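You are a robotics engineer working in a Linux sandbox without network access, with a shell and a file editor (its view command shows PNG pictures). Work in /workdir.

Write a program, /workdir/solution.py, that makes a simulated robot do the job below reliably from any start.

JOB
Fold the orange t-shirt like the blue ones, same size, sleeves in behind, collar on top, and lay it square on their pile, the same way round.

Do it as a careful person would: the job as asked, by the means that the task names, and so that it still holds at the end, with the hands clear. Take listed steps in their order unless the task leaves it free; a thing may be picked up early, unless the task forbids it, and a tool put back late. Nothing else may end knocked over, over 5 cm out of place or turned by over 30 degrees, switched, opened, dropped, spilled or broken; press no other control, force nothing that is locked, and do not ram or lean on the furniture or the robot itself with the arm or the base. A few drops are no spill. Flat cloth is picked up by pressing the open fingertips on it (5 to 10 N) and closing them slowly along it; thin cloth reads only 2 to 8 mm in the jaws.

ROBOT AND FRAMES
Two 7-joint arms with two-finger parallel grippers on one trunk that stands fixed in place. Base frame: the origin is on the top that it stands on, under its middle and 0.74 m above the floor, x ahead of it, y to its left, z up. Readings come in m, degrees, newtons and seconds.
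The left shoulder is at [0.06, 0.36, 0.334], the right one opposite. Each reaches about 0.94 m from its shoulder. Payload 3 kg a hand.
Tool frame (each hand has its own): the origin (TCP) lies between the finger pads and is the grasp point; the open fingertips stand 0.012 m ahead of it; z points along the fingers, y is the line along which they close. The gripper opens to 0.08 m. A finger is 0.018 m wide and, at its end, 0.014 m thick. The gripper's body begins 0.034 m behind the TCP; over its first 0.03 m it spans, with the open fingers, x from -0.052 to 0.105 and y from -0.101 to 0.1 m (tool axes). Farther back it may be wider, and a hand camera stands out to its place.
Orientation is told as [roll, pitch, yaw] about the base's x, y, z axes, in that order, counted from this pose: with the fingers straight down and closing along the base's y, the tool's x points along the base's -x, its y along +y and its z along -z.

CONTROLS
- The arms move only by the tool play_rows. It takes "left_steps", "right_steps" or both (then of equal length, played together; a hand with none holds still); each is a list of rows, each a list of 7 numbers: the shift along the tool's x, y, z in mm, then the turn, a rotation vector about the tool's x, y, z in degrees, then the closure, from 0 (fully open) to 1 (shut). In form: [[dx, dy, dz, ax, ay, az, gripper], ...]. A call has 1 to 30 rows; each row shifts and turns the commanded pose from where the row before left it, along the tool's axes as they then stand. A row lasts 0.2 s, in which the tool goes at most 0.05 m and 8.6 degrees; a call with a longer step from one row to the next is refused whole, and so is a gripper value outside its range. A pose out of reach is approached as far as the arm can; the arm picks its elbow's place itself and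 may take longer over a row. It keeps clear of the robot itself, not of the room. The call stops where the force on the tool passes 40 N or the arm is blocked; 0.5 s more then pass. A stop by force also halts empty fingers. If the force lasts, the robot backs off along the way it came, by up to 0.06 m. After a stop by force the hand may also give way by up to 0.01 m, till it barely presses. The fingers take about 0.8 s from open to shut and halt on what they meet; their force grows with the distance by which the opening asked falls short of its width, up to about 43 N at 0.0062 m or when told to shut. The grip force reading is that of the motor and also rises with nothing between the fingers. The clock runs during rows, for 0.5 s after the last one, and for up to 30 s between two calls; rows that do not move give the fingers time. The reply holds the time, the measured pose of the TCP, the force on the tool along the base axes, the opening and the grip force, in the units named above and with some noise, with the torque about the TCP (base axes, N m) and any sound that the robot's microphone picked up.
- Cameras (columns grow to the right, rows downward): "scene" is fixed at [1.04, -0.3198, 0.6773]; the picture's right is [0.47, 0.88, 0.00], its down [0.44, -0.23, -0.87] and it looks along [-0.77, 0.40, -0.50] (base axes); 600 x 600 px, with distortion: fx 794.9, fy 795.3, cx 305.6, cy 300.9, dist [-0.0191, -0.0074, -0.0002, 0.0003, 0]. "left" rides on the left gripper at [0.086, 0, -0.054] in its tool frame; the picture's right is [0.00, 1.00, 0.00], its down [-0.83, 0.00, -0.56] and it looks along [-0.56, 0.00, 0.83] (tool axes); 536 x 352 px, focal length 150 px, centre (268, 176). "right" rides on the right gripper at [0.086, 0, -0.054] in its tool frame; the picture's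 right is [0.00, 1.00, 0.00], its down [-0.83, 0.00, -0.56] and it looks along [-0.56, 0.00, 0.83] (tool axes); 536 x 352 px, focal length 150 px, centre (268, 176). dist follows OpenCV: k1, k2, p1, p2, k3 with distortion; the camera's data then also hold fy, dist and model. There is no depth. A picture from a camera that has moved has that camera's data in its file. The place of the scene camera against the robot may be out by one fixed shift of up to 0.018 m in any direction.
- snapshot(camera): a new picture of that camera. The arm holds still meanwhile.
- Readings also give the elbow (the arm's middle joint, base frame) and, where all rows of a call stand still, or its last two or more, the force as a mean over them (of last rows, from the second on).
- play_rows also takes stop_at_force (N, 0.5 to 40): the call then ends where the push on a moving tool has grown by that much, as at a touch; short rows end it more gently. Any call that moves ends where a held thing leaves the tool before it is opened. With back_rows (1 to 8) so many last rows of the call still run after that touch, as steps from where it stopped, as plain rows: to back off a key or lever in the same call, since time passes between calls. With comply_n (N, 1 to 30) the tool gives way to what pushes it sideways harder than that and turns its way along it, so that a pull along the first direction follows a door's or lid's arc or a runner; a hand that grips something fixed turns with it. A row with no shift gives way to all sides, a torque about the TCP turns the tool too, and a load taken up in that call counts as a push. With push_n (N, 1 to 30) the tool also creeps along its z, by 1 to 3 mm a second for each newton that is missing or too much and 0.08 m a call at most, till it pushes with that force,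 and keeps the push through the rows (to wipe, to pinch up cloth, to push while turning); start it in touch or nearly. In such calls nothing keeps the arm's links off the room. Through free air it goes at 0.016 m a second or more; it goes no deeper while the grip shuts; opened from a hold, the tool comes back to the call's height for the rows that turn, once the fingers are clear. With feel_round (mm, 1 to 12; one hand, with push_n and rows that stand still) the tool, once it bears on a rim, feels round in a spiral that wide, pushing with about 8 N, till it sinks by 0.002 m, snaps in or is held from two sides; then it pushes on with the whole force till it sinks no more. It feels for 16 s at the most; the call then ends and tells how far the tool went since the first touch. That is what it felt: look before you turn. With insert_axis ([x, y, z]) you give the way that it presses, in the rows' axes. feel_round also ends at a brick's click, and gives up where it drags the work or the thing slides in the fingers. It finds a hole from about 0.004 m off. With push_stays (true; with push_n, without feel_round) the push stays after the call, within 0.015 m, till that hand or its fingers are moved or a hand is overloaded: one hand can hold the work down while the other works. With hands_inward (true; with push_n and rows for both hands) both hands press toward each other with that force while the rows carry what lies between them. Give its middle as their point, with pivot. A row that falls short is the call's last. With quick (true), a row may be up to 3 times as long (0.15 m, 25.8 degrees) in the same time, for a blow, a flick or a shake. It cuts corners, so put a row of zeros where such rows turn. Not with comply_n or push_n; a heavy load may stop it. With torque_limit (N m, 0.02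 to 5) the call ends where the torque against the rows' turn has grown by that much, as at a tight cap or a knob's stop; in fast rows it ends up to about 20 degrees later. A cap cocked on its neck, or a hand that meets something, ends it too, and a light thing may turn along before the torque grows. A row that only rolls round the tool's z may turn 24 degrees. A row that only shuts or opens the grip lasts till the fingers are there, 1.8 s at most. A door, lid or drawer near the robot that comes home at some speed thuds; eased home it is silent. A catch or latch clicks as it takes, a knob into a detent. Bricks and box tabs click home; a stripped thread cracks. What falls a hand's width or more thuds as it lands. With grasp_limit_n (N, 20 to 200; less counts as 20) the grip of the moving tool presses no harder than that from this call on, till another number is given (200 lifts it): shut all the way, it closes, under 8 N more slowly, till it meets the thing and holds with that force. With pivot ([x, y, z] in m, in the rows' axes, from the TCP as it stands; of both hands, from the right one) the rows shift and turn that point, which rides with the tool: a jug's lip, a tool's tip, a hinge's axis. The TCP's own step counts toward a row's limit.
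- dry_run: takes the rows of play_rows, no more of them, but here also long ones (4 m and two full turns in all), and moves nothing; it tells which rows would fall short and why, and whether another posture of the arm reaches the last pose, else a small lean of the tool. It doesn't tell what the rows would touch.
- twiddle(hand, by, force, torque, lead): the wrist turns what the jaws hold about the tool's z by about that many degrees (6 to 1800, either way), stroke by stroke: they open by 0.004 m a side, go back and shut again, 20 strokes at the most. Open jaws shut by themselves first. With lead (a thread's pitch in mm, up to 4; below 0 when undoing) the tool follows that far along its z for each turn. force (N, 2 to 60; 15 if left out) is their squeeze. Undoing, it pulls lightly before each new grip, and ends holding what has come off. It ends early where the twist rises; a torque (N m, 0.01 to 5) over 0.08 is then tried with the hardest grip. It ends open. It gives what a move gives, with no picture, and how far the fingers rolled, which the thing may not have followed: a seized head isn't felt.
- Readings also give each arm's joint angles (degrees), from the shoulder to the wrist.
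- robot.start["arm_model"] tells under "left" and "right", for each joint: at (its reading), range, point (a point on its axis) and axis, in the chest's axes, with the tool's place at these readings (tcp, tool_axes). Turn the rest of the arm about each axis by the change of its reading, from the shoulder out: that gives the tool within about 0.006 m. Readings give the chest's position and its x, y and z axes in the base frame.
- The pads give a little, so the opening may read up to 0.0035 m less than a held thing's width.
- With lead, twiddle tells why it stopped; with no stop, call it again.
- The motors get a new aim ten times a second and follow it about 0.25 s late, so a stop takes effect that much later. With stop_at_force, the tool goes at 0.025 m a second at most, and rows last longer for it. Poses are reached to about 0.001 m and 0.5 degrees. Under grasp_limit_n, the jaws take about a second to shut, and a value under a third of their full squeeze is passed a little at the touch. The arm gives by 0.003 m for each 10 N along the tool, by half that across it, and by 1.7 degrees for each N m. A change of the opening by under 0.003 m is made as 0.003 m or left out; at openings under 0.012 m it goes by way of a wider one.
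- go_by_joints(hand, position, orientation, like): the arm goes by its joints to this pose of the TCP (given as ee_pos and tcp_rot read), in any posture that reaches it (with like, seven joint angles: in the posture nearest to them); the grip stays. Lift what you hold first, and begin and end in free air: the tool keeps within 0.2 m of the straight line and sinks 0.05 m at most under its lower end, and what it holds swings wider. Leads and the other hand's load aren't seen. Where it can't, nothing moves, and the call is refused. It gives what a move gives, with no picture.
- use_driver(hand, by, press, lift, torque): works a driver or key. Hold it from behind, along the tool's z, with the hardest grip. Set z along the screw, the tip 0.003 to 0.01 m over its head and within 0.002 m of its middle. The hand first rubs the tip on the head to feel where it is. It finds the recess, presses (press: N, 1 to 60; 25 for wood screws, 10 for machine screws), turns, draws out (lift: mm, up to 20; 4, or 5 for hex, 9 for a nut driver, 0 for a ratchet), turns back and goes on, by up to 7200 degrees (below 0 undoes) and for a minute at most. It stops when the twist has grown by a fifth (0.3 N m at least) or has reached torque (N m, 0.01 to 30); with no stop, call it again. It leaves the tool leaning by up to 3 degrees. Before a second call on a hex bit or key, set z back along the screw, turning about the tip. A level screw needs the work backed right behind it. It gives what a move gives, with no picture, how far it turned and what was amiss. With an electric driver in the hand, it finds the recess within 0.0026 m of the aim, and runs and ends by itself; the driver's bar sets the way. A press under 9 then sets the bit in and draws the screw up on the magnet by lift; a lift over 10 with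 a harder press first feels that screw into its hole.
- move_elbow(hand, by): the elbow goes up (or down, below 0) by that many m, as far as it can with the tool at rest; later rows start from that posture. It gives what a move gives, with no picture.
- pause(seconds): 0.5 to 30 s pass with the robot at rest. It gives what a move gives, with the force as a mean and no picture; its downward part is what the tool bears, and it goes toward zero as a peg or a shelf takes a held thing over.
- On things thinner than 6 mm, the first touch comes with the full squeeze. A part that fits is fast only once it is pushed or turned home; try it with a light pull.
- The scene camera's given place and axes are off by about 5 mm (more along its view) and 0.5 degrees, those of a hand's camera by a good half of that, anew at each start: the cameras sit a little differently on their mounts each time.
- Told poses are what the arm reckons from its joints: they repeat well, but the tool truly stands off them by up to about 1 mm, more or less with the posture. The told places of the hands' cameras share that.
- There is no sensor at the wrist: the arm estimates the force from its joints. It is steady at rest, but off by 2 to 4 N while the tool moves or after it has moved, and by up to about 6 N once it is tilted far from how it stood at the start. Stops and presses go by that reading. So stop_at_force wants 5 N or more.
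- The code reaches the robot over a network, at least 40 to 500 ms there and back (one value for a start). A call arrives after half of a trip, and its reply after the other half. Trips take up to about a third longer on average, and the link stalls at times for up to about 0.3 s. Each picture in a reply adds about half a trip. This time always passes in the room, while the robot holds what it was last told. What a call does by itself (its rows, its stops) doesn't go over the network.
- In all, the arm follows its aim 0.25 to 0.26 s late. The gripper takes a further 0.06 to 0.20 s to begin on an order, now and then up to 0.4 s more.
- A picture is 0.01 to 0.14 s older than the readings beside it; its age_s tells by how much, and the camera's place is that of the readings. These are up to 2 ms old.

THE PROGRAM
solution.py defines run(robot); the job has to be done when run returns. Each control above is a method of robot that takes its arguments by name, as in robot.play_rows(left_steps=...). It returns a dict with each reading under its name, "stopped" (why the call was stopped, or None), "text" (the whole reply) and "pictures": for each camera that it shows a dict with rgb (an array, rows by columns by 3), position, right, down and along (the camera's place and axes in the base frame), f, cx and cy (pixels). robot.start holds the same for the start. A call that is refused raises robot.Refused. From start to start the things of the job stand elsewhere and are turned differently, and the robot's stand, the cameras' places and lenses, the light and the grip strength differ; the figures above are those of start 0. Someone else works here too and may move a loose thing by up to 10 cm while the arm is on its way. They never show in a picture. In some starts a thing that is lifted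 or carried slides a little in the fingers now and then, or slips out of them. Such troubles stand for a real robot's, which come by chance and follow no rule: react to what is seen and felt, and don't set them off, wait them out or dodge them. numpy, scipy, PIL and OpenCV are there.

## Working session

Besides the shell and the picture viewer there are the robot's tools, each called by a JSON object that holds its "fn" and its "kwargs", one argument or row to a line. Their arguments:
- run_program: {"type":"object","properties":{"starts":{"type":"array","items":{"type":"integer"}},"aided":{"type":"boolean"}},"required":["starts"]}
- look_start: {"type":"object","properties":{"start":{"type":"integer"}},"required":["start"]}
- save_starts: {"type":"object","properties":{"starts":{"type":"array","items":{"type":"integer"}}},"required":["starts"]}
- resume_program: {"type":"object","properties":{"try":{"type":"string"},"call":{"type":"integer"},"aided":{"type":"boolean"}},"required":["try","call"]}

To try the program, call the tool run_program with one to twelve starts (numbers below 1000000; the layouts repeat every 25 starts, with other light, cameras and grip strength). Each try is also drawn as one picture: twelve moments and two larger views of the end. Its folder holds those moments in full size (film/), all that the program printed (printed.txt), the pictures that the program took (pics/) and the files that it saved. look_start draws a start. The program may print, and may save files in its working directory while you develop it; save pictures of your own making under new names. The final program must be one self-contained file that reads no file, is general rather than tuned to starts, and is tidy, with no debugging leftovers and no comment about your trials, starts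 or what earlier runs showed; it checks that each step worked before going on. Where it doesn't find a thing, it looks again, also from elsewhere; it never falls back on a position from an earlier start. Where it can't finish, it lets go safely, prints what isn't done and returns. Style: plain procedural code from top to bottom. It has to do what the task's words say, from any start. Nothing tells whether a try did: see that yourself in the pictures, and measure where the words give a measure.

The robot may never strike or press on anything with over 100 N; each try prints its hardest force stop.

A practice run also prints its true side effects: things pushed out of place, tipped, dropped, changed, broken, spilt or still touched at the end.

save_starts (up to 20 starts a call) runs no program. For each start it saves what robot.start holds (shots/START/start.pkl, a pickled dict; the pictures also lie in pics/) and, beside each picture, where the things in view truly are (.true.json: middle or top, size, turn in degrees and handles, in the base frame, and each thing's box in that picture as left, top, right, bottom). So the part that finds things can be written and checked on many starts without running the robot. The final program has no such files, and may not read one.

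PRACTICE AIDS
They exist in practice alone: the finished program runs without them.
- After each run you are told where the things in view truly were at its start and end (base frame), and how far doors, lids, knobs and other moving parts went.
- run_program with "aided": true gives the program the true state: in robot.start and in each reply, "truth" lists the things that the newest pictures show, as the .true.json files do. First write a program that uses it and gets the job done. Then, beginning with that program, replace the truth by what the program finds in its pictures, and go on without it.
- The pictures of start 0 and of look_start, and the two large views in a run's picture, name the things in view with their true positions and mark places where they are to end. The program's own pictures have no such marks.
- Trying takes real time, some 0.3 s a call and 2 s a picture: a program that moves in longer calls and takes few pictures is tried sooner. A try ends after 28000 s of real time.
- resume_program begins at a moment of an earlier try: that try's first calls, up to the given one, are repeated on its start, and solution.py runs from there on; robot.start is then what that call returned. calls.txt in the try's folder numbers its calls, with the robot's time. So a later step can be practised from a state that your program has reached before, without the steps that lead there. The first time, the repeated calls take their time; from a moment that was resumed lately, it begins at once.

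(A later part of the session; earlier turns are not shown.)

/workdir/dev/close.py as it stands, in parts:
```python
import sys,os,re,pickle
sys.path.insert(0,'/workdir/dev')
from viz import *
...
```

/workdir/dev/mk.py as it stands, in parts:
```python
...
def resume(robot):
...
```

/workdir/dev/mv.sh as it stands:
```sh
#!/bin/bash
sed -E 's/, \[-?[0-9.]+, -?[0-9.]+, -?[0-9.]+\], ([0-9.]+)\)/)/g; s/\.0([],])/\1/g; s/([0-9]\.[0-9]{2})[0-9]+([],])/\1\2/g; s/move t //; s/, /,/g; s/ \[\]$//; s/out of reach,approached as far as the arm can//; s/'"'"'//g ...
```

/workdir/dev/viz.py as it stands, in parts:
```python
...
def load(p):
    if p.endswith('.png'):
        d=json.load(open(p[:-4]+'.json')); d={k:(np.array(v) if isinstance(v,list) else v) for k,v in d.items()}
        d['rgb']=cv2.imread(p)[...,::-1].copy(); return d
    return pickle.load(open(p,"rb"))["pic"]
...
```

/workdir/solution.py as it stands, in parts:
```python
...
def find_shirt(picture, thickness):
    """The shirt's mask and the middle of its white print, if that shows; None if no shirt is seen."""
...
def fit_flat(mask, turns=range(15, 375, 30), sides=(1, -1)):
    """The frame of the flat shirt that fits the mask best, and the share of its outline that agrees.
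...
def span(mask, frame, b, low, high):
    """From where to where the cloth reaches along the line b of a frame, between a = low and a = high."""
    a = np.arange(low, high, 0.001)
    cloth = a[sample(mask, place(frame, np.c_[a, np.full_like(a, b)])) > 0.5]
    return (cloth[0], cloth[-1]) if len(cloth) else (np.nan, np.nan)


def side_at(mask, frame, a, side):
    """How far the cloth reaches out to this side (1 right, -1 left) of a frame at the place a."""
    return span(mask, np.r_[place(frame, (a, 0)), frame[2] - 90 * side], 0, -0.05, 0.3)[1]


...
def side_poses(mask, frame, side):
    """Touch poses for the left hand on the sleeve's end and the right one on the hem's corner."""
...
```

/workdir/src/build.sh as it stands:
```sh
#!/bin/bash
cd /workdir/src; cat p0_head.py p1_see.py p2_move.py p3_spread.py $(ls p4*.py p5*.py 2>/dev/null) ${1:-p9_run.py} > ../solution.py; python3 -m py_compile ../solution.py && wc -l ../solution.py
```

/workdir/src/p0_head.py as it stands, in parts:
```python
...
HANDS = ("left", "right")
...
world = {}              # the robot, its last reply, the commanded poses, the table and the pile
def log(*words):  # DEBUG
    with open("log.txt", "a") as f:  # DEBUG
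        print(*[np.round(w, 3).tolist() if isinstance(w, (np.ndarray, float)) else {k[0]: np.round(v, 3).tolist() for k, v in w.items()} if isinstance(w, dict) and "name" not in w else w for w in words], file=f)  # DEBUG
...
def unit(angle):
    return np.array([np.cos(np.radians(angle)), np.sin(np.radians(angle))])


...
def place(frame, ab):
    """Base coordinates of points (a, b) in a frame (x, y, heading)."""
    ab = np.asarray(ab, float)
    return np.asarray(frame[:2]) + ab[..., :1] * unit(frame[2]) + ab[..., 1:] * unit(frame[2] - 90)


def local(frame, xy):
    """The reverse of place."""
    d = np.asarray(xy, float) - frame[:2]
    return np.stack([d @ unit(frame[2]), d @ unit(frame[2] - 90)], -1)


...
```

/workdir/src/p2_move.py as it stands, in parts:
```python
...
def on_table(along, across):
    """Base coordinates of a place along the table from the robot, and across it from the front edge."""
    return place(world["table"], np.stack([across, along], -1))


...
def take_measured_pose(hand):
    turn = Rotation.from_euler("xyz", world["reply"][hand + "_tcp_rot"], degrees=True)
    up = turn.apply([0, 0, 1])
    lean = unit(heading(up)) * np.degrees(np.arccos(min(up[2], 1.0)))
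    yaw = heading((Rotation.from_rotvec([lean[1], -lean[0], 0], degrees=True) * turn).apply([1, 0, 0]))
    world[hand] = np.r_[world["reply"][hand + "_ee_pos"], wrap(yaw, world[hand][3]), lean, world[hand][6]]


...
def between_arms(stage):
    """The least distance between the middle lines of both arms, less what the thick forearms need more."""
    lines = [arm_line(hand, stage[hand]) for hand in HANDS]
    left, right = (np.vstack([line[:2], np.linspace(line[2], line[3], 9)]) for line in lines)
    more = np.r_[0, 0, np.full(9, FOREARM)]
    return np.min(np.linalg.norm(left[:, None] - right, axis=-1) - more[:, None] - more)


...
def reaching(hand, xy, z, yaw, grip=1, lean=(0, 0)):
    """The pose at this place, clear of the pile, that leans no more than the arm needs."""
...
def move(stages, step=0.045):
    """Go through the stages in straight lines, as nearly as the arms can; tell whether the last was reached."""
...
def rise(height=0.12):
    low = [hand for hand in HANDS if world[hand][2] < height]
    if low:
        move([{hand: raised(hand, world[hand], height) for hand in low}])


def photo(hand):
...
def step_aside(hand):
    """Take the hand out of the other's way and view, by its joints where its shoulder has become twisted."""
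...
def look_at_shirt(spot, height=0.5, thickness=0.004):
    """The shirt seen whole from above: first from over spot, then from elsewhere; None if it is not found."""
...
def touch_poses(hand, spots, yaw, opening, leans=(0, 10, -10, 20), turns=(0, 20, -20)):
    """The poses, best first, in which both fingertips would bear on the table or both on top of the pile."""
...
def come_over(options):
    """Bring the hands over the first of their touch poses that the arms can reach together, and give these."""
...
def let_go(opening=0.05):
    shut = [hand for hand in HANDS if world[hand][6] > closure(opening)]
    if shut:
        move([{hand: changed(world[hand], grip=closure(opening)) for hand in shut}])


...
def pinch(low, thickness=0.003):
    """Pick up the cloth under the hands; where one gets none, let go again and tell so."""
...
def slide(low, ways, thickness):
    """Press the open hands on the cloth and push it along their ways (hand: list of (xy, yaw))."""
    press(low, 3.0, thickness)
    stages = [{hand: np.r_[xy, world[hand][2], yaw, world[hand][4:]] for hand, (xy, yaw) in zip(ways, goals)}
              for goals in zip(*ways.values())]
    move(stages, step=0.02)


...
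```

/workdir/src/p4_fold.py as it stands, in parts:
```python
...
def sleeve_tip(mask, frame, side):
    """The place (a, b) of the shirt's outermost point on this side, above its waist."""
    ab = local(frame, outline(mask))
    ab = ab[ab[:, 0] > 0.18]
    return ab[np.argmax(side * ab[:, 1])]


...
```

```bash
cd /workdir; cat > src/x4.py <<'E'
def scene(tag): pass
def run(robot):
    world.clear()
    world.update(robot=robot, reply=robot.start, table=np.r_[0.388 * unit(-45), 135])
    for hand, yaw in zip(HANDS, (-90, 90)):
        world[hand] = np.r_[0, 0, 0, yaw, 0, 0, 0]
        take_measured_pose(hand)
    out = []
    for mid, z, lines in (((0.5, 0.0), 0.08, (15, 45, 70, 90, 110, 135, 160)),):
      for line in lines:
        for hand in HANDS:
            world["reply"][hand + "_joint angles"] = [0, 0, 99]
            step_aside(hand)
        def st(gap):
            return {"left": np.r_[mid + gap / 2 * unit(line), z, line - 180, 0, 0, 1], "right": np.r_[mid - gap / 2 * unit(line), z, line, 0, 0, 1]}
        s = st(0.30)
        move([{"right": s["right"]}]); move([{"left": s["left"]}])
        log("LINE", line)
        for gap in np.arange(0.27, 0.11, -0.01):
            ok = move([st(gap)])
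            r = world["reply"]
            out.append((line, gap, st(gap), r["left_joint angles"], r["right_joint angles"], ok, r["text"]))
            if not ok or "out of reach" in r["text"]: break
        move([st(0.3)]); rise(0.2)
    pickle.dump(out, open("out.pkl", "wb"))
E
src/build.sh x4.py
```

```text
1002 ../solution.py
```

{"fn": "run_program", "kwargs": {
  "starts": [15]
}}

```text
start 15: the program ran to its end; ended at 210 s after 160 calls; force stops 0; side effects: none; picture: runs/041_start15/film.png
truly, at the start (base frame, m): orange t-shirt middle [0.331, 0.115, 0.026], its own corners (two of the hem, then the upper outer ends) [[0.323, 0.132, 0.001], [0.309, 0.067, 0.001], [0.301, 0.025, 0.005], [0.332, 0.214, 0.001]], the middle of its top edge [0.255, 0.03, 0.001], 24% lying open; folded blue t-shirt middle [0.529, 0.412, 0.031], turned 72.0 degrees; folded blue t-shirt middle [0.524, 0.425, 0.01], turned 69.0 degrees
truly, at the end (base frame, m): orange t-shirt middle [0.331, 0.115, 0.026], its own corners (two of the hem, then the upper outer ends) [[0.323, 0.132, 0.001], [0.309, 0.067, 0.001], [0.301, 0.025, 0.005], [0.332, 0.214, 0.001]], the middle of its top edge [0.255, 0.03, 0.001], 24% lying open; folded blue t-shirt middle [0.529, 0.412, 0.031], turned 72.0 degrees; folded blue t-shirt middle [0.524, 0.425, 0.01], turned 69.0 degrees
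```

```bash
cd /workdir; python3 - <<'E'
import pickle,numpy as np,solution as S
out=pickle.load(open('runs/041_start15/out.pkl','rb'))
last=None
for line,gap,st,l,r,ok,t in out:
    if last and last[0]==line and (abs(l[2]-last[1][2])>4 or abs(r[2]-last[2][2])>4 or 'reach' in t) or not last or last[0]!=line:
        print(line,round(gap,2),'ap %.3f'%S.between_arms(st),np.round(l).astype(int)[[0,1,2,4]],np.round(r).astype(int)[[0,1,2,4]],ok,'reach' in t)
    last=(line,l,r)
E
```

```text
15 0.27 ap 0.181 [ 13  40  18 -18] [35 14 10 -7] True False
15 0.2 ap 0.130 [ 10  38  23 -22] [34 17  9 -7] True False
15 0.19 ap 0.123 [  0  41  34 -33] [34 18  9 -7] True False
15 0.18 ap 0.117 [ -6  44  41 -41] [34 18  9 -7] True False
15 0.17 ap 0.109 [-12  48  48 -48] [34 19  9 -7] True False
15 0.16 ap 0.101 [-16  51  53 -54] [33 19  9 -7] True False
15 0.15 ap 0.093 [-20  56  60 -61] [33 20  9 -7] True False
15 0.14 ap 0.086 [-23  61  64 -66] [33 20  9 -7] True False
15 0.13 ap 0.079 [-28  71  72 -76] [33 21  8 -7] True False
45 0.27 ap 0.236 [  9  32  17 -16] [39 12 -1  2] True False
45 0.13 ap 0.121 [ 10  31  22 -22] [40 20 -1  1] True False
70 0.27 ap 0.270 [  2  26  22 -20] [ 42  15 -11   8] True False
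70 0.11 ap 0.110 [  1  30  32 -30] [46 22 -8  7] True False
90 0.27 ap 0.270 [ -5  22  29 -26] [ 44  19 -15  12] True False
90 0.11 ap 0.110 [ -6  31  38 -36] [ 49  24 -13  11] True False
110 0.27 ap 0.270 [-12  20  38 -32] [ 43  25 -16  14] True False
135 0.27 ap 0.236 [ -6  17  38 -30] [ 41  32 -15  14] True False
135 0.18 ap 0.159 [ -2  22  36 -31] [38 29 -7  7] True False
135 0.17 ap 0.151 [ -2  22  36 -31] [31 29  0  0] True False
135 0.16 ap 0.144 [ -1  23  35 -31] [26 29  5 -5] True False
135 0.15 ap 0.136 [ -1  23  35 -31] [22 29 10 -9] True False
135 0.13 ap 0.121 [  0  24  35 -31] [ 16  30  17 -16] True False
135 0.12 ap 0.114 [  0  24  35 -31] [ 16  30  17 -16] True True
160 0.27 ap 0.192 [  9  16  32 -24] [ 10  39  20 -20] True False
160 0.18 ap 0.124 [  8  21  31 -26] [  2  38  31 -30] True False
160 0.17 ap 0.116 [  8  22  31 -26] [ -4  41  38 -38] True False
160 0.16 ap 0.108 [  8  22  31 -26] [ -8  43  43 -43] True False
160 0.15 ap 0.100 [  8  22  31 -26] [-13  46  48 -49] True False
160 0.13 ap 0.086 [  8  23  31 -26] [-17  50  54 -55] True False
160 0.12 ap 0.079 [  8  24  30 -26] [-21  54  59 -61] True False
160 0.11 ap 0.073 [  8  24  30 -26] [-24  59  64 -66] True False
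```

```bash
cd /workdir; cat > src/x4.py <<'E'
def scene(tag): pass
def reset():
    rise(0.2)
    for hand in HANDS:
        world["reply"][hand + "_joint angles"] = [0, 0, 99]
        step_aside(hand)
def run(robot):
    world.clear()
    world.update(robot=robot, reply=robot.start, table=np.r_[0.388 * unit(-45), 135])
    for hand, yaw in zip(HANDS, (-90, 90)):
        world[hand] = np.r_[0, 0, 0, yaw, 0, 0, 0]
        take_measured_pose(hand)
    for hands, lean, al, ar in ((("left",), 10, 0.31, 0.115), (("right",), 10, 0.31, 0.115), (HANDS, 10, 0.31, 0.115), (HANDS, 0, 0.31, 0.115), (HANDS, 0, 0.33, 0.08)):
        reset()
        log("CASE", hands, lean, al, ar)
        def st(u, z):
            s = {"left": np.r_[on_table(u, al), z, -45, lean * unit(-45), 0.5], "right": np.r_[on_table(u, ar), z, 135, lean * unit(-45), 0.5]}
            return {h: s[h] for h in hands}
        for h in hands[::-1]: move([{h: st(0.25, 0.17)[h]}])
        move([st(0.25, 0.025)])
        move([st(0.15, 0.025)], 0.02)
        move([st(0.15, 0.07)])
        move([st(0.15, 0.12)])
E
src/build.sh x4.py
```

```text
1000 ../solution.py
```

{"fn": "run_program", "kwargs": {
  "starts": [7]
}}

```text
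start 7: the program ran to its end; ended at 110 s after 55 calls; force stops 0; side effects: none; picture: runs/042_start7/film.png
truly, at the start (base frame, m): orange t-shirt middle [0.428, 0.144, 0.026], its own corners (two of the hem, then the upper outer ends) [[0.416, 0.159, 0.001], [0.417, 0.092, 0.001], [0.417, 0.05, 0.005], [0.408, 0.241, 0.001]], the middle of its top edge [0.371, 0.045, 0.001], 24% lying open; folded blue t-shirt middle [0.665, 0.395, 0.031], turned 38.0 degrees; folded blue t-shirt middle [0.669, 0.412, 0.01], turned 35.0 degrees
truly, at the end (base frame, m): orange t-shirt middle [0.428, 0.144, 0.026], its own corners (two of the hem, then the upper outer ends) [[0.416, 0.159, 0.001], [0.417, 0.092, 0.001], [0.417, 0.05, 0.005], [0.408, 0.241, 0.001]], the middle of its top edge [0.371, 0.045, 0.001], 24% lying open
```

```bash
cd /workdir; cat runs/042_start7/log.txt | W=260 dev/mv.sh | sed 's/out of reach,approached as far as the arm can//' | grep -v -E "UNWIND|,0.3[0-9]\]|,0.(2|19)\]" 
```

```text
CASE (left,) 10 0.31 0.115
9.1 (l,[0.36,0.22,0.21],[-58,5,-5]) elb 0.35/0.36 j [10,-24,16,-37] [-3,14,-1,-94] ap 0.589
10.7 (l,[0.23,0.12,0.17],[-45,7,-7]) elb 0.38/0.36 j [26,-26,32,-7] [-3,14,-1,-94] ap 0.506
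12.3 (l,[0.23,0.12,0.02],[-45,7,-7]) elb 0.08/0.09 j [21,14,25,26] [-3,14,-1,-94] ap 0.561
14.2 (l,[0.16,0.05,0.02],[-45,7,-7]) elb 0.06/0.10 j [33,18,30,40] [-3,14,-1,-94] ap 0.527
15.3 (l,[0.16,0.05,0.06],[-45,7,-7]) elb 0.15/0.17 j [19,6,49,25] [-3,14,-1,-94] ap 0.508
16.4 (l,[0.16,0.05,0.12],[-45,7,-7]) elb 0.28/0.24 j [21,-11,54,7] [-3,14,-1,-94] ap 0.476
ELBOW [0.00,0.38,0.65] [49.1,-23.1,22.7,161,16.6,50.9,12.7]
20.5 (l,[0.29,0.15,0.23],[-56,5,-5]) elb 0.42/0.42 j [36,-30,5,-18] [-3,14,-1,-94] ap 0.520
CASE (right,) 10 0.31 0.115
28.2 (r,[0.36,-0.01,0.17],[135,7,-7]) elb 0.11/0.15 j [10,22,-24,-106] [31,2,15,-103] ap 0.481
29.7 (r,[0.37,-0.01,0.02],[135,7,-7]) elb 0.11/0.15 j [10,22,-24,-106] [33,25,14,-106] ap 0.546
31.6 (r,[0.29,-0.08,0.02],[135,7,-7]) elb 0.11/0.15 j [10,22,-24,-106] [21,19,26,-113] ap 0.583
32.7 (r,[0.29,-0.08,0.06],[135,7,-7]) elb 0.11/0.15 j [10,22,-24,-106] [18,8,31,-113] ap 0.586
33.8 (r,[0.29,-0.08,0.11],[135,7,-7]) elb 0.11/0.15 j [10,22,-24,-106] [17,-4,33,-114] ap 0.561
CASE (left,right) 10 0.31 0.115
42.9 (r,[0.36,-0.01,0.17],[135,7,-7]) elb 0.15/0.15 j [-13,20,4,-99] [15,2,32,-102] ap 0.481
45.8 (l,[0.36,0.22,0.21],[-58,5,-5]) elb 0.34/0.36 j [5,-24,21,-39] [14,2,32,-102] ap 0.250
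47.5 (l,[0.23,0.12,0.16],[-45,7,-7]) elb 0.38/0.36 j [20,-26,39,-9] [14,2,32,-102] ap 0.192
49.1 (l,[0.23,0.12,0.02],[-45,7,-7]) (r,[0.37,-0.01,0.02],[135,7,-7]) elb 0.08/0.09 j [17,16,26,31] [21,27,22,-94] ap 0.192
51.0 (l,[0.16,0.04,0.02],[-45,7,-7]) (r,[0.29,-0.08,0.02],[135,7,-7]) elb 0.05/0.10 j [30,19,31,44] [13,20,29,-97] ap 0.191
52.1 (l,[0.16,0.04,0.06],[-45,7,-7]) (r,[0.29,-0.08,0.06],[135,7,-7]) elb 0.14/0.17 j [14,8,53,30] [-3,11,48,-101] ap 0.191
54.5 (l,[0.16,0.04,0.10],[-45,7,-7]) (r,[0.29,-0.08,0.12],[135,7,-7]) elb 0.24/0.24 j [10,-6,64,10] [-57,28,90,-63] ap 0.191 [left hand : row 2 (row 2: the arm would meet the other arm; short by 0.014 m and 0.0 degrees)]
ABORT
55.9 (l,[0.16,0.04,0.20],[-45,7,-7]) (r,[0.29,-0.08,0.20],[135,7,-7]) elb 0.42/0.35 j [24,-31,49,0] [-75,41,112,-62] ap 0.190
ELBOW [0.01,0.38,0.65] [55.3,-22.1,16.1,161,12.8,50,15.6]
59.1 (l,[0.29,0.15,0.23],[-56,5,-5]) elb 0.42/0.42 j [43,-30,-3,-14] [-75,41,112,-62] ap 0.251
CASE (left,right) 0 0.31 0.115
72.0 (r,[0.37,-0.01,0.16],[135,-0,0]) elb 0.09/0.15 j [18,24,-34,-108] [32,2,16,-86] ap 0.455
74.7 (l,[0.40,0.24,0.22],[-61,0,0]) elb 0.39/0.36 j [34,-25,-17,-35] [32,2,16,-86] ap 0.268
76.2 (l,[0.26,0.14,0.18],[-48,0,0]) elb 0.42/0.42 j [45,-30,2,-3] [32,2,16,-86] ap 0.194
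77.6 (l,[0.23,0.12,0.17],[-45,0,0]) elb 0.42/0.40 j [34,-30,27,-6] [32,2,16,-86] ap 0.195
80.2 (l,[0.23,0.12,0.02],[-45,0,0]) (r,[0.37,-0.01,0.02],[135,0,0]) elb 0.23/0.08 j [-40,-38,119,-53] [37,25,8,-76] ap 0.195
82.4 (l,[0.16,0.05,0.02],[-45,0,0]) (r,[0.29,-0.08,0.02],[135,0,0]) elb 0.27/0.10 j [-34,-32,126,-32] [41,18,3,-71] ap 0.195
83.5 (l,[0.16,0.05,0.07],[-45,0,0]) (r,[0.29,-0.08,0.06],[135,0,0]) elb 0.29/0.17 j [-19,-23,108,-19] [30,8,16,-78] ap 0.195
84.8 (l,[0.16,0.05,0.12],[-45,0,0]) (r,[0.29,-0.08,0.11],[135,0,0]) elb 0.39/0.26 j [7,-29,79,-12] [28,-4,21,-89] ap 0.195
ELBOW [-0.01,0.40,0.65] [52.8,-27.5,22,166.1,14.8,42.6,16.3]
89.3 (l,[0.29,0.15,0.23],[-56,0,-1]) elb 0.45/0.45 j [39,-34,2,-16] [35,-20,16,-92] ap 0.240
CASE (left,right) 0 0.33 0.08
99.3 (r,[0.39,-0.04,0.16],[135,0,0]) elb 0.09/0.15 j [16,23,-32,-108] [29,2,14,-90] ap 0.479
101.6 (l,[0.42,0.28,0.23],[-64,-0,0]) elb 0.38/0.35 j [30,-23,-19,-44] [29,2,14,-90] ap 0.326
105.2 (l,[0.21,0.13,0.17],[-45,0,0]) elb 0.40/0.44 j [99,-50,-59,48] [29,2,14,-90] ap 0.243
106.1 (l,[0.21,0.13,0.16],[-45,0,0]) (r,[0.39,-0.04,0.13],[135,0,0]) elb 0.39/0.09 j [100,-49,-63,49] [29,7,14,-88] ap 0.243 ["left hand : row 1 (row 1: the arm would meet the robots body; short by 0.026 m and 0.0 degrees)"]
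ABORT
107.7 (l,[0.21,0.13,0.15],[-45,0,0]) (r,[0.38,-0.04,0.12],[135,0,0]) elb 0.38/0.10 j [101,-48,-63,49] [29,7,14,-88] ap 0.242 ["left hand : row 1 (row 1: the arm would meet the robots body; short by 0.016 m and 0.0 degrees)"]
ABORT
108.6 (l,[0.21,0.13,0.15],[-45,0,0]) (r,[0.36,-0.06,0.10],[135,0,0]) elb 0.38/0.19 j [101,-48,-63,49] [29,6,14,-88] ap 0.242 ["left hand : row 1 (row 1: the arm would meet the robots body; short by 0.044 m and 0.0 degrees)"]
ABORT
110.0 (l,[0.14,0.06,0.12],[-45,0,0]) (r,[0.32,-0.11,0.11],[135,0,0]) elb 0.21/0.29 j [129,-25,-70,63] [29,-4,15,-94] ap 0.242
```

```bash
cd /workdir; src/build.sh; cat > dev/off.py <<'E'
import sys,glob,pickle,re,numpy as np,cv2
sys.path.insert(0,'/workdir')
import solution as S
from solution import *
S.log=lambda *a:None
def files(run,rx,start='*'):
    fs=glob.glob(f'/workdir/runs/{run}_start{start}/v*.pkl')
    return sorted([f for f in fs if re.search(rx,f.split('/')[-1])],key=lambda f:(f.split('/')[-2][:3],int(f.split('/')[-2].split('start')[1]),f))
def load(f):
    D=pickle.load(open(f,'rb')); S.world.update(table=D['table'])
    if D.get('pile') is not None: S.world['pile']=D['pile']
    return D['pic']
def name(f): return f.split('/')[-2].replace('_start','/')+' '+f.split('/')[-1][1:4]
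np.set_printoptions(precision=3,suppress=True,linewidth=200)
E
cat > /tmp/t.py <<'E'
import sys; sys.path.insert(0,'/workdir/dev')
from off import *
for s in (46,38):
  for f in files('040','near',s):
    sh=find_shirt(load(f),0.004); fr,ag=fit_flat(sh['mask'],[135],(1,))
    o=side_poses(sh['mask'],fr,1); print(name(f),fr,{h:len(p) for h,p in o.items()}, span(sh['mask'],fr,0.12,-0.04,0.1), side_at(sh['mask'],fr,0.035,1))
E
python3 /tmp/t.py; awk '/^side -1/,/^side 1/' runs/040_start32/log.txt | grep -v "^move" | cut -c1-220 | head -12;  awk '/^near edge/,0' runs/040_start46/log.txt | grep -v "^move" | cut -c1-250 | tail -8
```

```text
1007 ../solution.py
040/46 026 [  0.396  -0.126 133.692] {'left': 0, 'right': 24} (np.float64(0.0010000000000000356), np.float64(0.09900000000000012)) 0.1560000000000002
040/46 027 [  0.38   -0.143 133.34 ] {'left': 0, 'right': 30} (np.float64(0.0020000000000000365), np.float64(0.09900000000000012)) 0.1550000000000002
040/46 028 [  0.362  -0.161 133.329] {'left': 0, 'right': 36} (np.float64(0.0010000000000000356), np.float64(0.09900000000000012)) 0.1550000000000002
040/38 016 [  0.413  -0.156 128.097] {'left': 219, 'right': 0} (np.float64(-0.0009999999999999662), np.float64(0.09900000000000012)) 0.1610000000000002
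040/38 017 [  0.396  -0.172 127.713] {'left': 219, 'right': 0} (np.float64(3.469446951953614e-17), np.float64(0.09900000000000012)) 0.1580000000000002
040/38 018 [  0.378  -0.189 127.347] {'left': 211, 'right': 0} (np.float64(3.469446951953614e-17), np.float64(0.09900000000000012)) 0.1580000000000002
side -1 0.085 {'l': [0.196, 0.096, 0.015, -44.572, 7.124, -7.018, 0.5], 'r': [0.367, -0.074, 0.014, 135.428, -0.0, 0.0, 0.5]}
ABORT
photo 15 right first
photo 16 right near
flat fit [0.471, -0.018, 139.966, 0.916, 0.922] 0.897 1.459
near edge [0.093, 0.087, 0.072, 0.071, 0.049] [0.471, -0.018, 139.966] 0.897 lane 0.303 0.2 tip [0.252, 0.186]
photo 17 right near
flat fit [0.471, -0.019, 140.105, 0.915, 0.931] 0.889 1.483
near edge [0.092, 0.086, 0.07, 0.069, 0.048] [0.471, -0.019, 140.105] 0.889 lane 0.302 0.2 tip [0.251, 0.187]
photo 18 right near
flat fit [0.474, -0.015, 140.273, 0.916, 0.902] 0.889 1.46
near edge [0.096, 0.09, 0.074, 0.074, 0.051] [0.474, -0.015, 140.273] 0.889 lane 0.306 0.2 tip [0.251, 0.183]
photo 27 right near
flat fit [0.38, -0.142, 133.365, 0.989, 0.986] 1.0 0.338
near edge [0.072, 0.081, 0.088, 0.093, 0.105] [0.38, -0.142, 133.365] 1.0 lane 0.174 0.2 tip [0.332, 0.226]
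dry every row is in reach
photo 28 right near
flat fit [0.363, -0.16, 133.019, 0.991, 0.981] 1.0 0.318
near edge [0.073, 0.083, 0.088, 0.096, 0.108] [0.363, -0.16, 133.019] 1.0 lane 0.15 0.2 tip [0.331, 0.24]
side 1 0.083 None
```

```bash
cd /workdir; cat > src/x5.py <<'E'
def drag(frame, b, goal):
    low = come_over({"right": touch_poses("right", [place(frame, (0.24, b))], frame[2] - 90, 0.08, (0,), (0,))})
    slide(low, {"right": [(place(goal, (0.24, b)), low["right"][3] + goal[2] - frame[2])]}, 0.005)

def turn_over(frame, spots, goal_b, short):
    low = come_over({"right": touch_poses("right", [place(frame, ab) for ab in spots], frame[2], 0.04, (0,))})
    pinch(low)
    pose = low["right"]
    a, b = local(frame, pose[:2])
    radius = abs(goal_b - b) / 2
    move([{"right": reaching("right", place(frame, (short, b)) * 0 + place(frame, (a + (short - a) * turn / np.pi, b + (goal_b - b) * (1 - np.cos(turn)) / 2)), pose[2] + (0.021 - pose[2]) * turn / np.pi + 0.8 * radius * np.sin(turn), pose[3])} for turn in np.linspace(0, np.pi, 11)[1:]])
    let_go(0.04)

def see(tag, frame):
    world["tag"] = tag
    return look_at_shirt(place(frame, (0.21, 0)), 0.45)

def run(robot):
    resume(robot)
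    world["tag"] = "s0"
    shirt = find_shirt(photo("right"), 0.004)
    frame = fit_flat(shirt["mask"], [135])[0]
    line = 0.0875
    for side, lane in ((-1, 0.39), (1, 0.2)):
        goal = np.r_[on_table(lane, 0.035), 135]
        drag(frame, 0.02 if side < 0 else -0.045, goal)
        shirt = see("s_drag", goal)
        mask = shirt["mask"]
        frame, agreed = fit_flat(mask, [135], (side,))
        tip = sleeve_tip(mask, frame, side)
        b = tip[1] - side * 0.02
        a = np.mean(span(mask, frame, b, 0.23, 0.42))
        hem_b = side * (side_at(mask, frame, 0.035, side) - 0.013)
        hem_a = span(mask, frame, hem_b - side * 0.015, -0.04, 0.1)[0] + 0.025
        log("FIT", frame, agreed, tip, hem_a, hem_b, np.array([side_at(mask, frame, a, -side) for a in (0.04, 0.12, 0.2, 0.28, 0.36)]))
        order = [((a, b), "s_sleeve"), ((hem_a, hem_b), "s_hem")]
        for (aa, bb), tag in order[::ORDER]:
            turn_over(frame, [(aa, bb)], 2 * side * (line + 0.007) - bb, aa)
            shirt = see(tag, frame)
        log("EDGES", np.array([[side_at(shirt["mask"], frame, a, s) for a in (0.04, 0.12, 0.2, 0.28, 0.36)] for s in (-1, 1)]))
ORDER = -1
E
python3 dev/mk.py 040_start38 spread x5.py -1
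```

```text
1037 ../solution.py
/workdir/runs/040_start38/v014_right_spread.pkl call 70
```

```bash
cd /workdir; ls; ls runs | tail -20; wc -l src/*; cat src/build.sh; cat src/p0_head.py
```

```text
__pycache__
dev
my
pics
runs
shots
solution.py
src
start0
034_start12
035_start12
036_start12
037_start11
038_start11
039_start11
040_start27
040_start28
040_start30
040_start32
040_start33
040_start34
040_start35
040_start36
040_start38
040_start40
040_start42
040_start46
041_start15
042_start7
   60 src/_exp.py
    2 src/build.sh
   77 src/p0_head.py
  206 src/p1_see.py
  378 src/p2_move.py
  137 src/p3_spread.py
  179 src/p4_fold.py
   30 src/p9_run.py
   10 src/t_fit.py
   14 src/t_see.py
   20 src/x1.py
   17 src/x2.py
   19 src/x3.py
   23 src/x4.py
   41 src/x5.py
 1213 total
#!/bin/bash
cd /workdir/src; cat p0_head.py p1_see.py p2_move.py p3_spread.py $(ls p4*.py p5*.py 2>/dev/null) ${1:-p9_run.py} > ../solution.py; python3 -m py_compile ../solution.py && wc -l ../solution.py
"""Spread the orange t-shirt, fold it like the blue ones and lay it on their pile.

Lengths are in metres, angles in degrees. A heading is a direction on the table, counted from the
base's x axis. A place on the shirt is (a, b): a from the hem toward the collar, b to the right.
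"""
import itertools
import pickle  # DEBUG

import cv2
import numpy as np
from scipy import ndimage, optimize
from scipy.spatial.transform import Rotation

HANDS = ("left", "right")
SHOULDER = {"left": np.array([0.06, 0.36, 0.334]), "right": np.array([0.06, -0.36, 0.334])}
DOWN = np.diag([-1.0, 1.0, -1.0])
PILE_TOP = 0.042
APART, FOREARM = 0.172, 0.02

# The underside of a hand in its tool frame, without the fingers: the body and the camera.
UNDERSIDE = np.array([(x, y, -0.034) for x in (-0.05, 0, 0.035) for y in np.linspace(-0.1, 0.1, 7)]
                     + [(x, y, -0.034) for x in (0.07, 0.107) for y in (-0.03, 0.03)])

# Half the outline of the flat shirt, without its sleeve.
HALF_WIDTH, LENGTH = 0.158, 0.43
BODY = np.array([(0, 0), (0, HALF_WIDTH), (0.25, HALF_WIDTH), (0.39, 0.13), (LENGTH, 0.047), (0.415, 0)])

# Pictures are redrawn as maps of the table with square cells.
CELL = 0.002
CORNER = np.array([-0.1, -0.4])
GRID = np.stack(np.meshgrid(np.arange(-0.1, 0.95, CELL), np.arange(-0.4, 0.75, CELL), indexing="ij"), -1)

world = {}              # the robot, its last reply, the commanded poses, the table and the pile


def log(*words):  # DEBUG
    with open("log.txt", "a") as f:  # DEBUG
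        print(*[np.round(w, 3).tolist() if isinstance(w, (np.ndarray, float)) else {k[0]: np.round(v, 3).tolist() for k, v in w.items()} if isinstance(w, dict) and "name" not in w else w for w in words], file=f)  # DEBUG
# DEBUG
# DEBUG
# ---------------------------------------------------------------- plane geometry

def unit(angle):
    return np.array([np.cos(np.radians(angle)), np.sin(np.radians(angle))])


def heading(vector):
    return float(np.degrees(np.arctan2(vector[1], vector[0])))


def wrap(angle, near=0.0):
    return (angle - near + 180) % 360 - 180 + near


def place(frame, ab):
    """Base coordinates of points (a, b) in a frame (x, y, heading)."""
    ab = np.asarray(ab, float)
    return np.asarray(frame[:2]) + ab[..., :1] * unit(frame[2]) + ab[..., 1:] * unit(frame[2] - 90)


def local(frame, xy):
    """The reverse of place."""
    d = np.asarray(xy, float) - frame[:2]
    return np.stack([d @ unit(frame[2]), d @ unit(frame[2] - 90)], -1)


def along_path(points, spacing=0.005):
    points = np.asarray(points, float)
    run = np.r_[0, np.cumsum(np.linalg.norm(np.diff(points, axis=0), axis=1))]
    steps = np.arange(0, run[-1], spacing)
    return np.stack([np.interp(steps, run, points[:, k]) for k in (0, 1)], -1)


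def mirrored(half):
    return np.vstack([half, half[::-1] * [1, -1]])
```

```bash
cd /workdir; cat src/p1_see.py
```

```text
# ---------------------------------------------------------------- pictures as maps

def sample(image, xy):
    cells = (np.asarray(xy, float) - CORNER) / CELL
    return ndimage.map_coordinates(image, np.moveaxis(cells, -1, 0), output=float, order=1, mode="nearest")


def depth_in(mask):
    """Distance to the mask's border: positive inside it, negative outside."""
    inside, outside = (cv2.distanceTransform(m.astype(np.uint8), cv2.DIST_L2, 5) for m in (mask, ~mask))
    return CELL * np.where(mask, inside - 0.5, 0.5 - outside)


def outline(mask):
    contours = cv2.findContours(mask.astype(np.uint8), cv2.RETR_EXTERNAL, cv2.CHAIN_APPROX_NONE)[0]
    return CORNER + CELL * max(contours, key=cv2.contourArea)[:, 0, ::-1]


def area(mask):
    return mask.sum() * CELL ** 2


def largest(mask):
    labels, count = ndimage.label(ndimage.binary_opening(mask, iterations=1))
    if not count:
        return np.zeros_like(mask)
    return ndimage.binary_fill_holes(labels == 1 + np.argmax(np.bincount(labels.ravel())[1:]))


def redraw(picture, height):
    """A hand camera's picture as a map of a surface at this height, and where that map is good."""
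    rays = np.dstack([GRID, np.broadcast_to(height, GRID.shape[:2])]) - picture["position"]
    ahead = np.maximum(rays @ picture["along"], 1e-3)
    column = picture["cx"] + picture["f"] * (rays @ picture["right"]) / ahead
    row = picture["cy"] + picture["f"] * (rays @ picture["down"]) / ahead
    rgb = cv2.remap(np.float32(picture["rgb"]), np.float32(column), np.float32(row), cv2.INTER_LINEAR)
    aside, low = np.abs(column - picture["cx"]) / picture["f"], (row - picture["cy"]) / picture["f"]
    clear_of_fingers = (low < 0.26) | ((aside < 4.1 * picture["opening"]) & (low < 0.78))
    seen = clear_of_fingers & (row > 1) & (column > 1) & (column < picture["rgb"].shape[1] - 2)
    return cv2.GaussianBlur(rgb, (0, 0), 0.7), seen


def excess(rgb, first, second):
    return (rgb[..., first] - rgb[..., second]) / (rgb[..., first] + rgb[..., second] + 1)


def is_orange(rgb):
    return (excess(rgb, 0, 1) > 0.14) & (excess(rgb, 0, 2) > 0.3)


def is_blue(rgb):
    return (excess(rgb, 2, 0) > 0.16) & (excess(rgb, 2, 1) > 0.04)


def box(mask, near):
    """The frame at the middle of the mask's rectangle, headed nearest to near; its length and width."""
    middle, sides, turn = cv2.minAreaRect(np.float32(outline(mask) * 1000))
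    quarters = round((near - turn) / 90)
    length, width = np.roll(sides, quarters) / 1000 + CELL
    return np.array([middle[0] / 1000, middle[1] / 1000, turn + 90 * quarters]), length, width


# ---------------------------------------------------------------- finding things

def find_table(picture):
    """The frame on the table's front edge that is nearest to the robot, headed across the table."""
    rgb, seen = redraw(picture, 0.0)
    grey = rgb.sum(-1)
    grain = cv2.GaussianBlur(np.abs(grey - cv2.GaussianBlur(grey, (0, 0), 4)), (0, 0), 2) / (grey + 1)
    green = excess(rgb, 1, 0)
    ground = seen & ~ndimage.binary_dilation(is_orange(rgb) | is_blue(rgb), iterations=10)
    along, across = np.arange(-0.3, 0.6, 0.01), np.arange(0.004, 0.03, 0.004)

    def contrast(edge):
        frame = np.r_[edge[0] * unit(edge[1]), edge[1] + 180]
        inner, outer = (place(frame, np.stack(np.meshgrid(side * across, along), -1)) for side in (1, -1))
        good = (sample(ground, inner) > 0.9) & (sample(ground, outer) > 0.9)
        step = sample(green, inner) - sample(green, outer) + sample(grain, outer) - sample(grain, inner)
        return np.sum(np.clip(step, -0.08, 0.08) * good) / good.size

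    rough = max(itertools.product(np.arange(0.25, 0.55, 0.02), range(-70, -19, 5)), key=contrast)
    fine = max(itertools.product(rough[0] + np.arange(-0.02, 0.021, 0.003), rough[1] + np.arange(-4, 4.1)), key=contrast)
    if contrast(fine) < 0.015:
        return None
    return np.r_[fine[0] * unit(fine[1]), fine[1] + 180]


def find_pile(picture):
    """The pile's frame, headed toward its collar, with its length and width; None if not seen whole."""
    rgb, seen = redraw(picture, PILE_TOP - 0.004)
    mask = largest(is_blue(rgb) & seen)
    if area(mask) < 0.02 or (ndimage.binary_dilation(mask, iterations=2) & ~seen).any():
        return None
    frame, length, width = box(mask, 0)
    if width > length:
        frame, length, width = box(mask, frame[2] + 90)
    rim = local(frame, outline(mask))
    shade = np.log(rgb.sum(-1) + 1)
    lines = np.abs(cv2.GaussianBlur(shade, (0, 0), 1) - cv2.GaussianBlur(shade, (0, 0), 3))
    inner = (depth_in(mask) > 0.016)
    ab = local(frame, GRID)
    signs = []
    for end in (1, -1):
        reach = [(end * rim[np.abs(np.abs(rim[:, 1]) - b) < 0.008, 0]).max() for b in (0, width / 4)]
        collar = inner & (end * ab[..., 0] > length / 2 - 0.075) & (np.abs(ab[..., 1]) < width / 3)
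        signs.append((reach[1] - reach[0]) / 0.006 + np.log(lines[collar].mean()) / 0.4)
        log("pile end", reach[1] - reach[0], lines[collar].mean() * 100)  # DEBUG
    if signs[1] > signs[0]:
        frame[2] += 180
    return {"frame": frame, "length": length + 0.008, "width": width + 0.003}


def off_pile(xy):
    """Distance from the pile's outline: positive outside it, negative on top of it."""
    pile = world["pile"]
    beyond = np.abs(local(pile["frame"], xy)) - [pile["length"] / 2, pile["width"] / 2]
    return np.linalg.norm(np.maximum(beyond, 0), axis=-1) + np.minimum(beyond.max(-1), 0)


def surface(xy):
    """Height of what a cloth lies on: the table, or the pile with the slope that cloth takes round it."""
    return PILE_TOP * np.clip(1 - off_pile(xy) / 0.03, 0, 1)


def find_shirt(picture, thickness):
    """The shirt's mask and the middle of its white print, if that shows; None if no shirt is seen."""
    rgb, seen = redraw(picture, surface(GRID) + thickness)
    orange = is_orange(rgb) & seen & (GRID[..., 0] > -0.04)
    mask = largest(ndimage.binary_closing(orange, iterations=2))
    if area(mask) < 0.008:
        return None
    pale = (rgb[..., 2] > 0.62 * rgb[..., 0]) & (rgb[..., 0] > 0.8 * np.median(rgb[mask & orange, 0]))
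    white = pale & (depth_in(mask) > 0.008)
    return {"mask": mask, "print": GRID[white].mean(0) if area(white) > 0.0003 else None, "seen": seen,
            "whole": not (ndimage.binary_dilation(mask, iterations=2) & ~seen).any()}


def fit_flat(mask, turns=range(15, 375, 30), sides=(1, -1)):
    """The frame of the flat shirt that fits the mask best, and the share of its outline that agrees.

    Only the given sides of the shirt are taken to lie open.
    """
    depth = depth_in(mask)
    half = np.vstack([along_path([BODY[0], BODY[1], (0.2, HALF_WIDTH)]), along_path(BODY[3:])])
    edges = np.vstack([(half if side in sides else half[half[:, 1] < 0.06]) * [1, side] for side in (1, -1)])
    armholes = np.vstack([along_path(BODY[2:4]) * [1, side] for side in sides])

    def misfit(x):
        return np.r_[sample(depth, place(x[:3], edges * x[3:])),
                     np.minimum(sample(depth, place(x[:3], armholes * x[3:])), 0), 0.2 * (x[3:] - 1)]

    middle = GRID[mask].mean(0)
    bounds = ([-2, -2, -720, 0.9, 0.9], [2, 2, 720, 1.03, 1.03])
    starts = [np.r_[place(np.r_[middle, turn], (-0.21, -0.04 * sum(sides))), turn, 0.97, 0.98] for turn in turns]
    fits = [optimize.least_squares(misfit, start, bounds=bounds, loss="soft_l1", f_scale=0.004,
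                                   x_scale=[1, 1, 300, 3, 3], max_nfev=25) for start in starts]
    best = min(fits, key=lambda fit: fit.cost)
    log("flat fit", best.x, float(np.mean(np.abs(best.fun[:len(edges)]) < 0.012)), best.cost * 1000)  # DEBUG
    return np.r_[best.x[:2], best.x[2] % 360], np.mean(np.abs(best.fun[:len(edges)]) < 0.012)


def corners(mask):
    hull = cv2.convexHull(np.float32(outline(mask) * 1000))
    return cv2.approxPolyDP(hull, 8, True)[:, 0].astype(float) / 1000


def hem_score(shirt, first, second):
    """How much the edge between two corners looks like the hem: straight, with the body behind it."""
    width = np.linalg.norm(second - first)
    marks = [] if shirt["print"] is None else [np.linalg.norm(shirt["print"] - c) for c in (first, second)]
    if not 0.22 < width < 0.35 or min(marks, default=1) < 0.21:
        return 0.0
    ab = np.stack(np.meshgrid(np.arange(-0.05, 0.18, 0.005), np.arange(-0.23, 0.23, 0.005)), -1)
    model = (ab[..., 0] > 0) & (np.abs(ab[..., 1]) < width / 2)
    best = 0.0
    for side, skew in itertools.product((90, -90), (-0.5, -0.25, 0, 0.25, 0.5)):
        frame = np.r_[(first + second) / 2, heading(second - first) + side]
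        cloth = sample(shirt["mask"], place(frame, ab + ab[..., :1] * [0, skew])) > 0.5
        best = max(best, (cloth & model).sum() / (cloth | model).sum())
    return best


def pinch_spot(mask, corner, other, inset):
    """Where to close on a corner: a little toward the other one, on the cloth's edge or amid a narrow tip."""
    frame = np.r_[place(np.r_[corner, heading(other - corner)], (inset, 0)), heading(other - corner) + 90]
    low, high = np.nan_to_num(span(mask, frame, 0, -0.045, 0.046))
    shift = (low + high) / 2
    if high > 0.044 and low > -0.03:
        shift = low + inset / 5
    if low < -0.044 and high < 0.03:
        shift = high - inset / 5
    return place(frame, (shift, 0))


def span(mask, frame, b, low, high):
    """From where to where the cloth reaches along the line b of a frame, between a = low and a = high."""
    a = np.arange(low, high, 0.001)
    cloth = a[sample(mask, place(frame, np.c_[a, np.full_like(a, b)])) > 0.5]
    return (cloth[0], cloth[-1]) if len(cloth) else (np.nan, np.nan)


def side_at(mask, frame, a, side):
    """How far the cloth reaches out to this side (1 right, -1 left) of a frame at the place a."""
    return span(mask, np.r_[place(frame, (a, 0)), frame[2] - 90 * side], 0, -0.05, 0.3)[1]
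```

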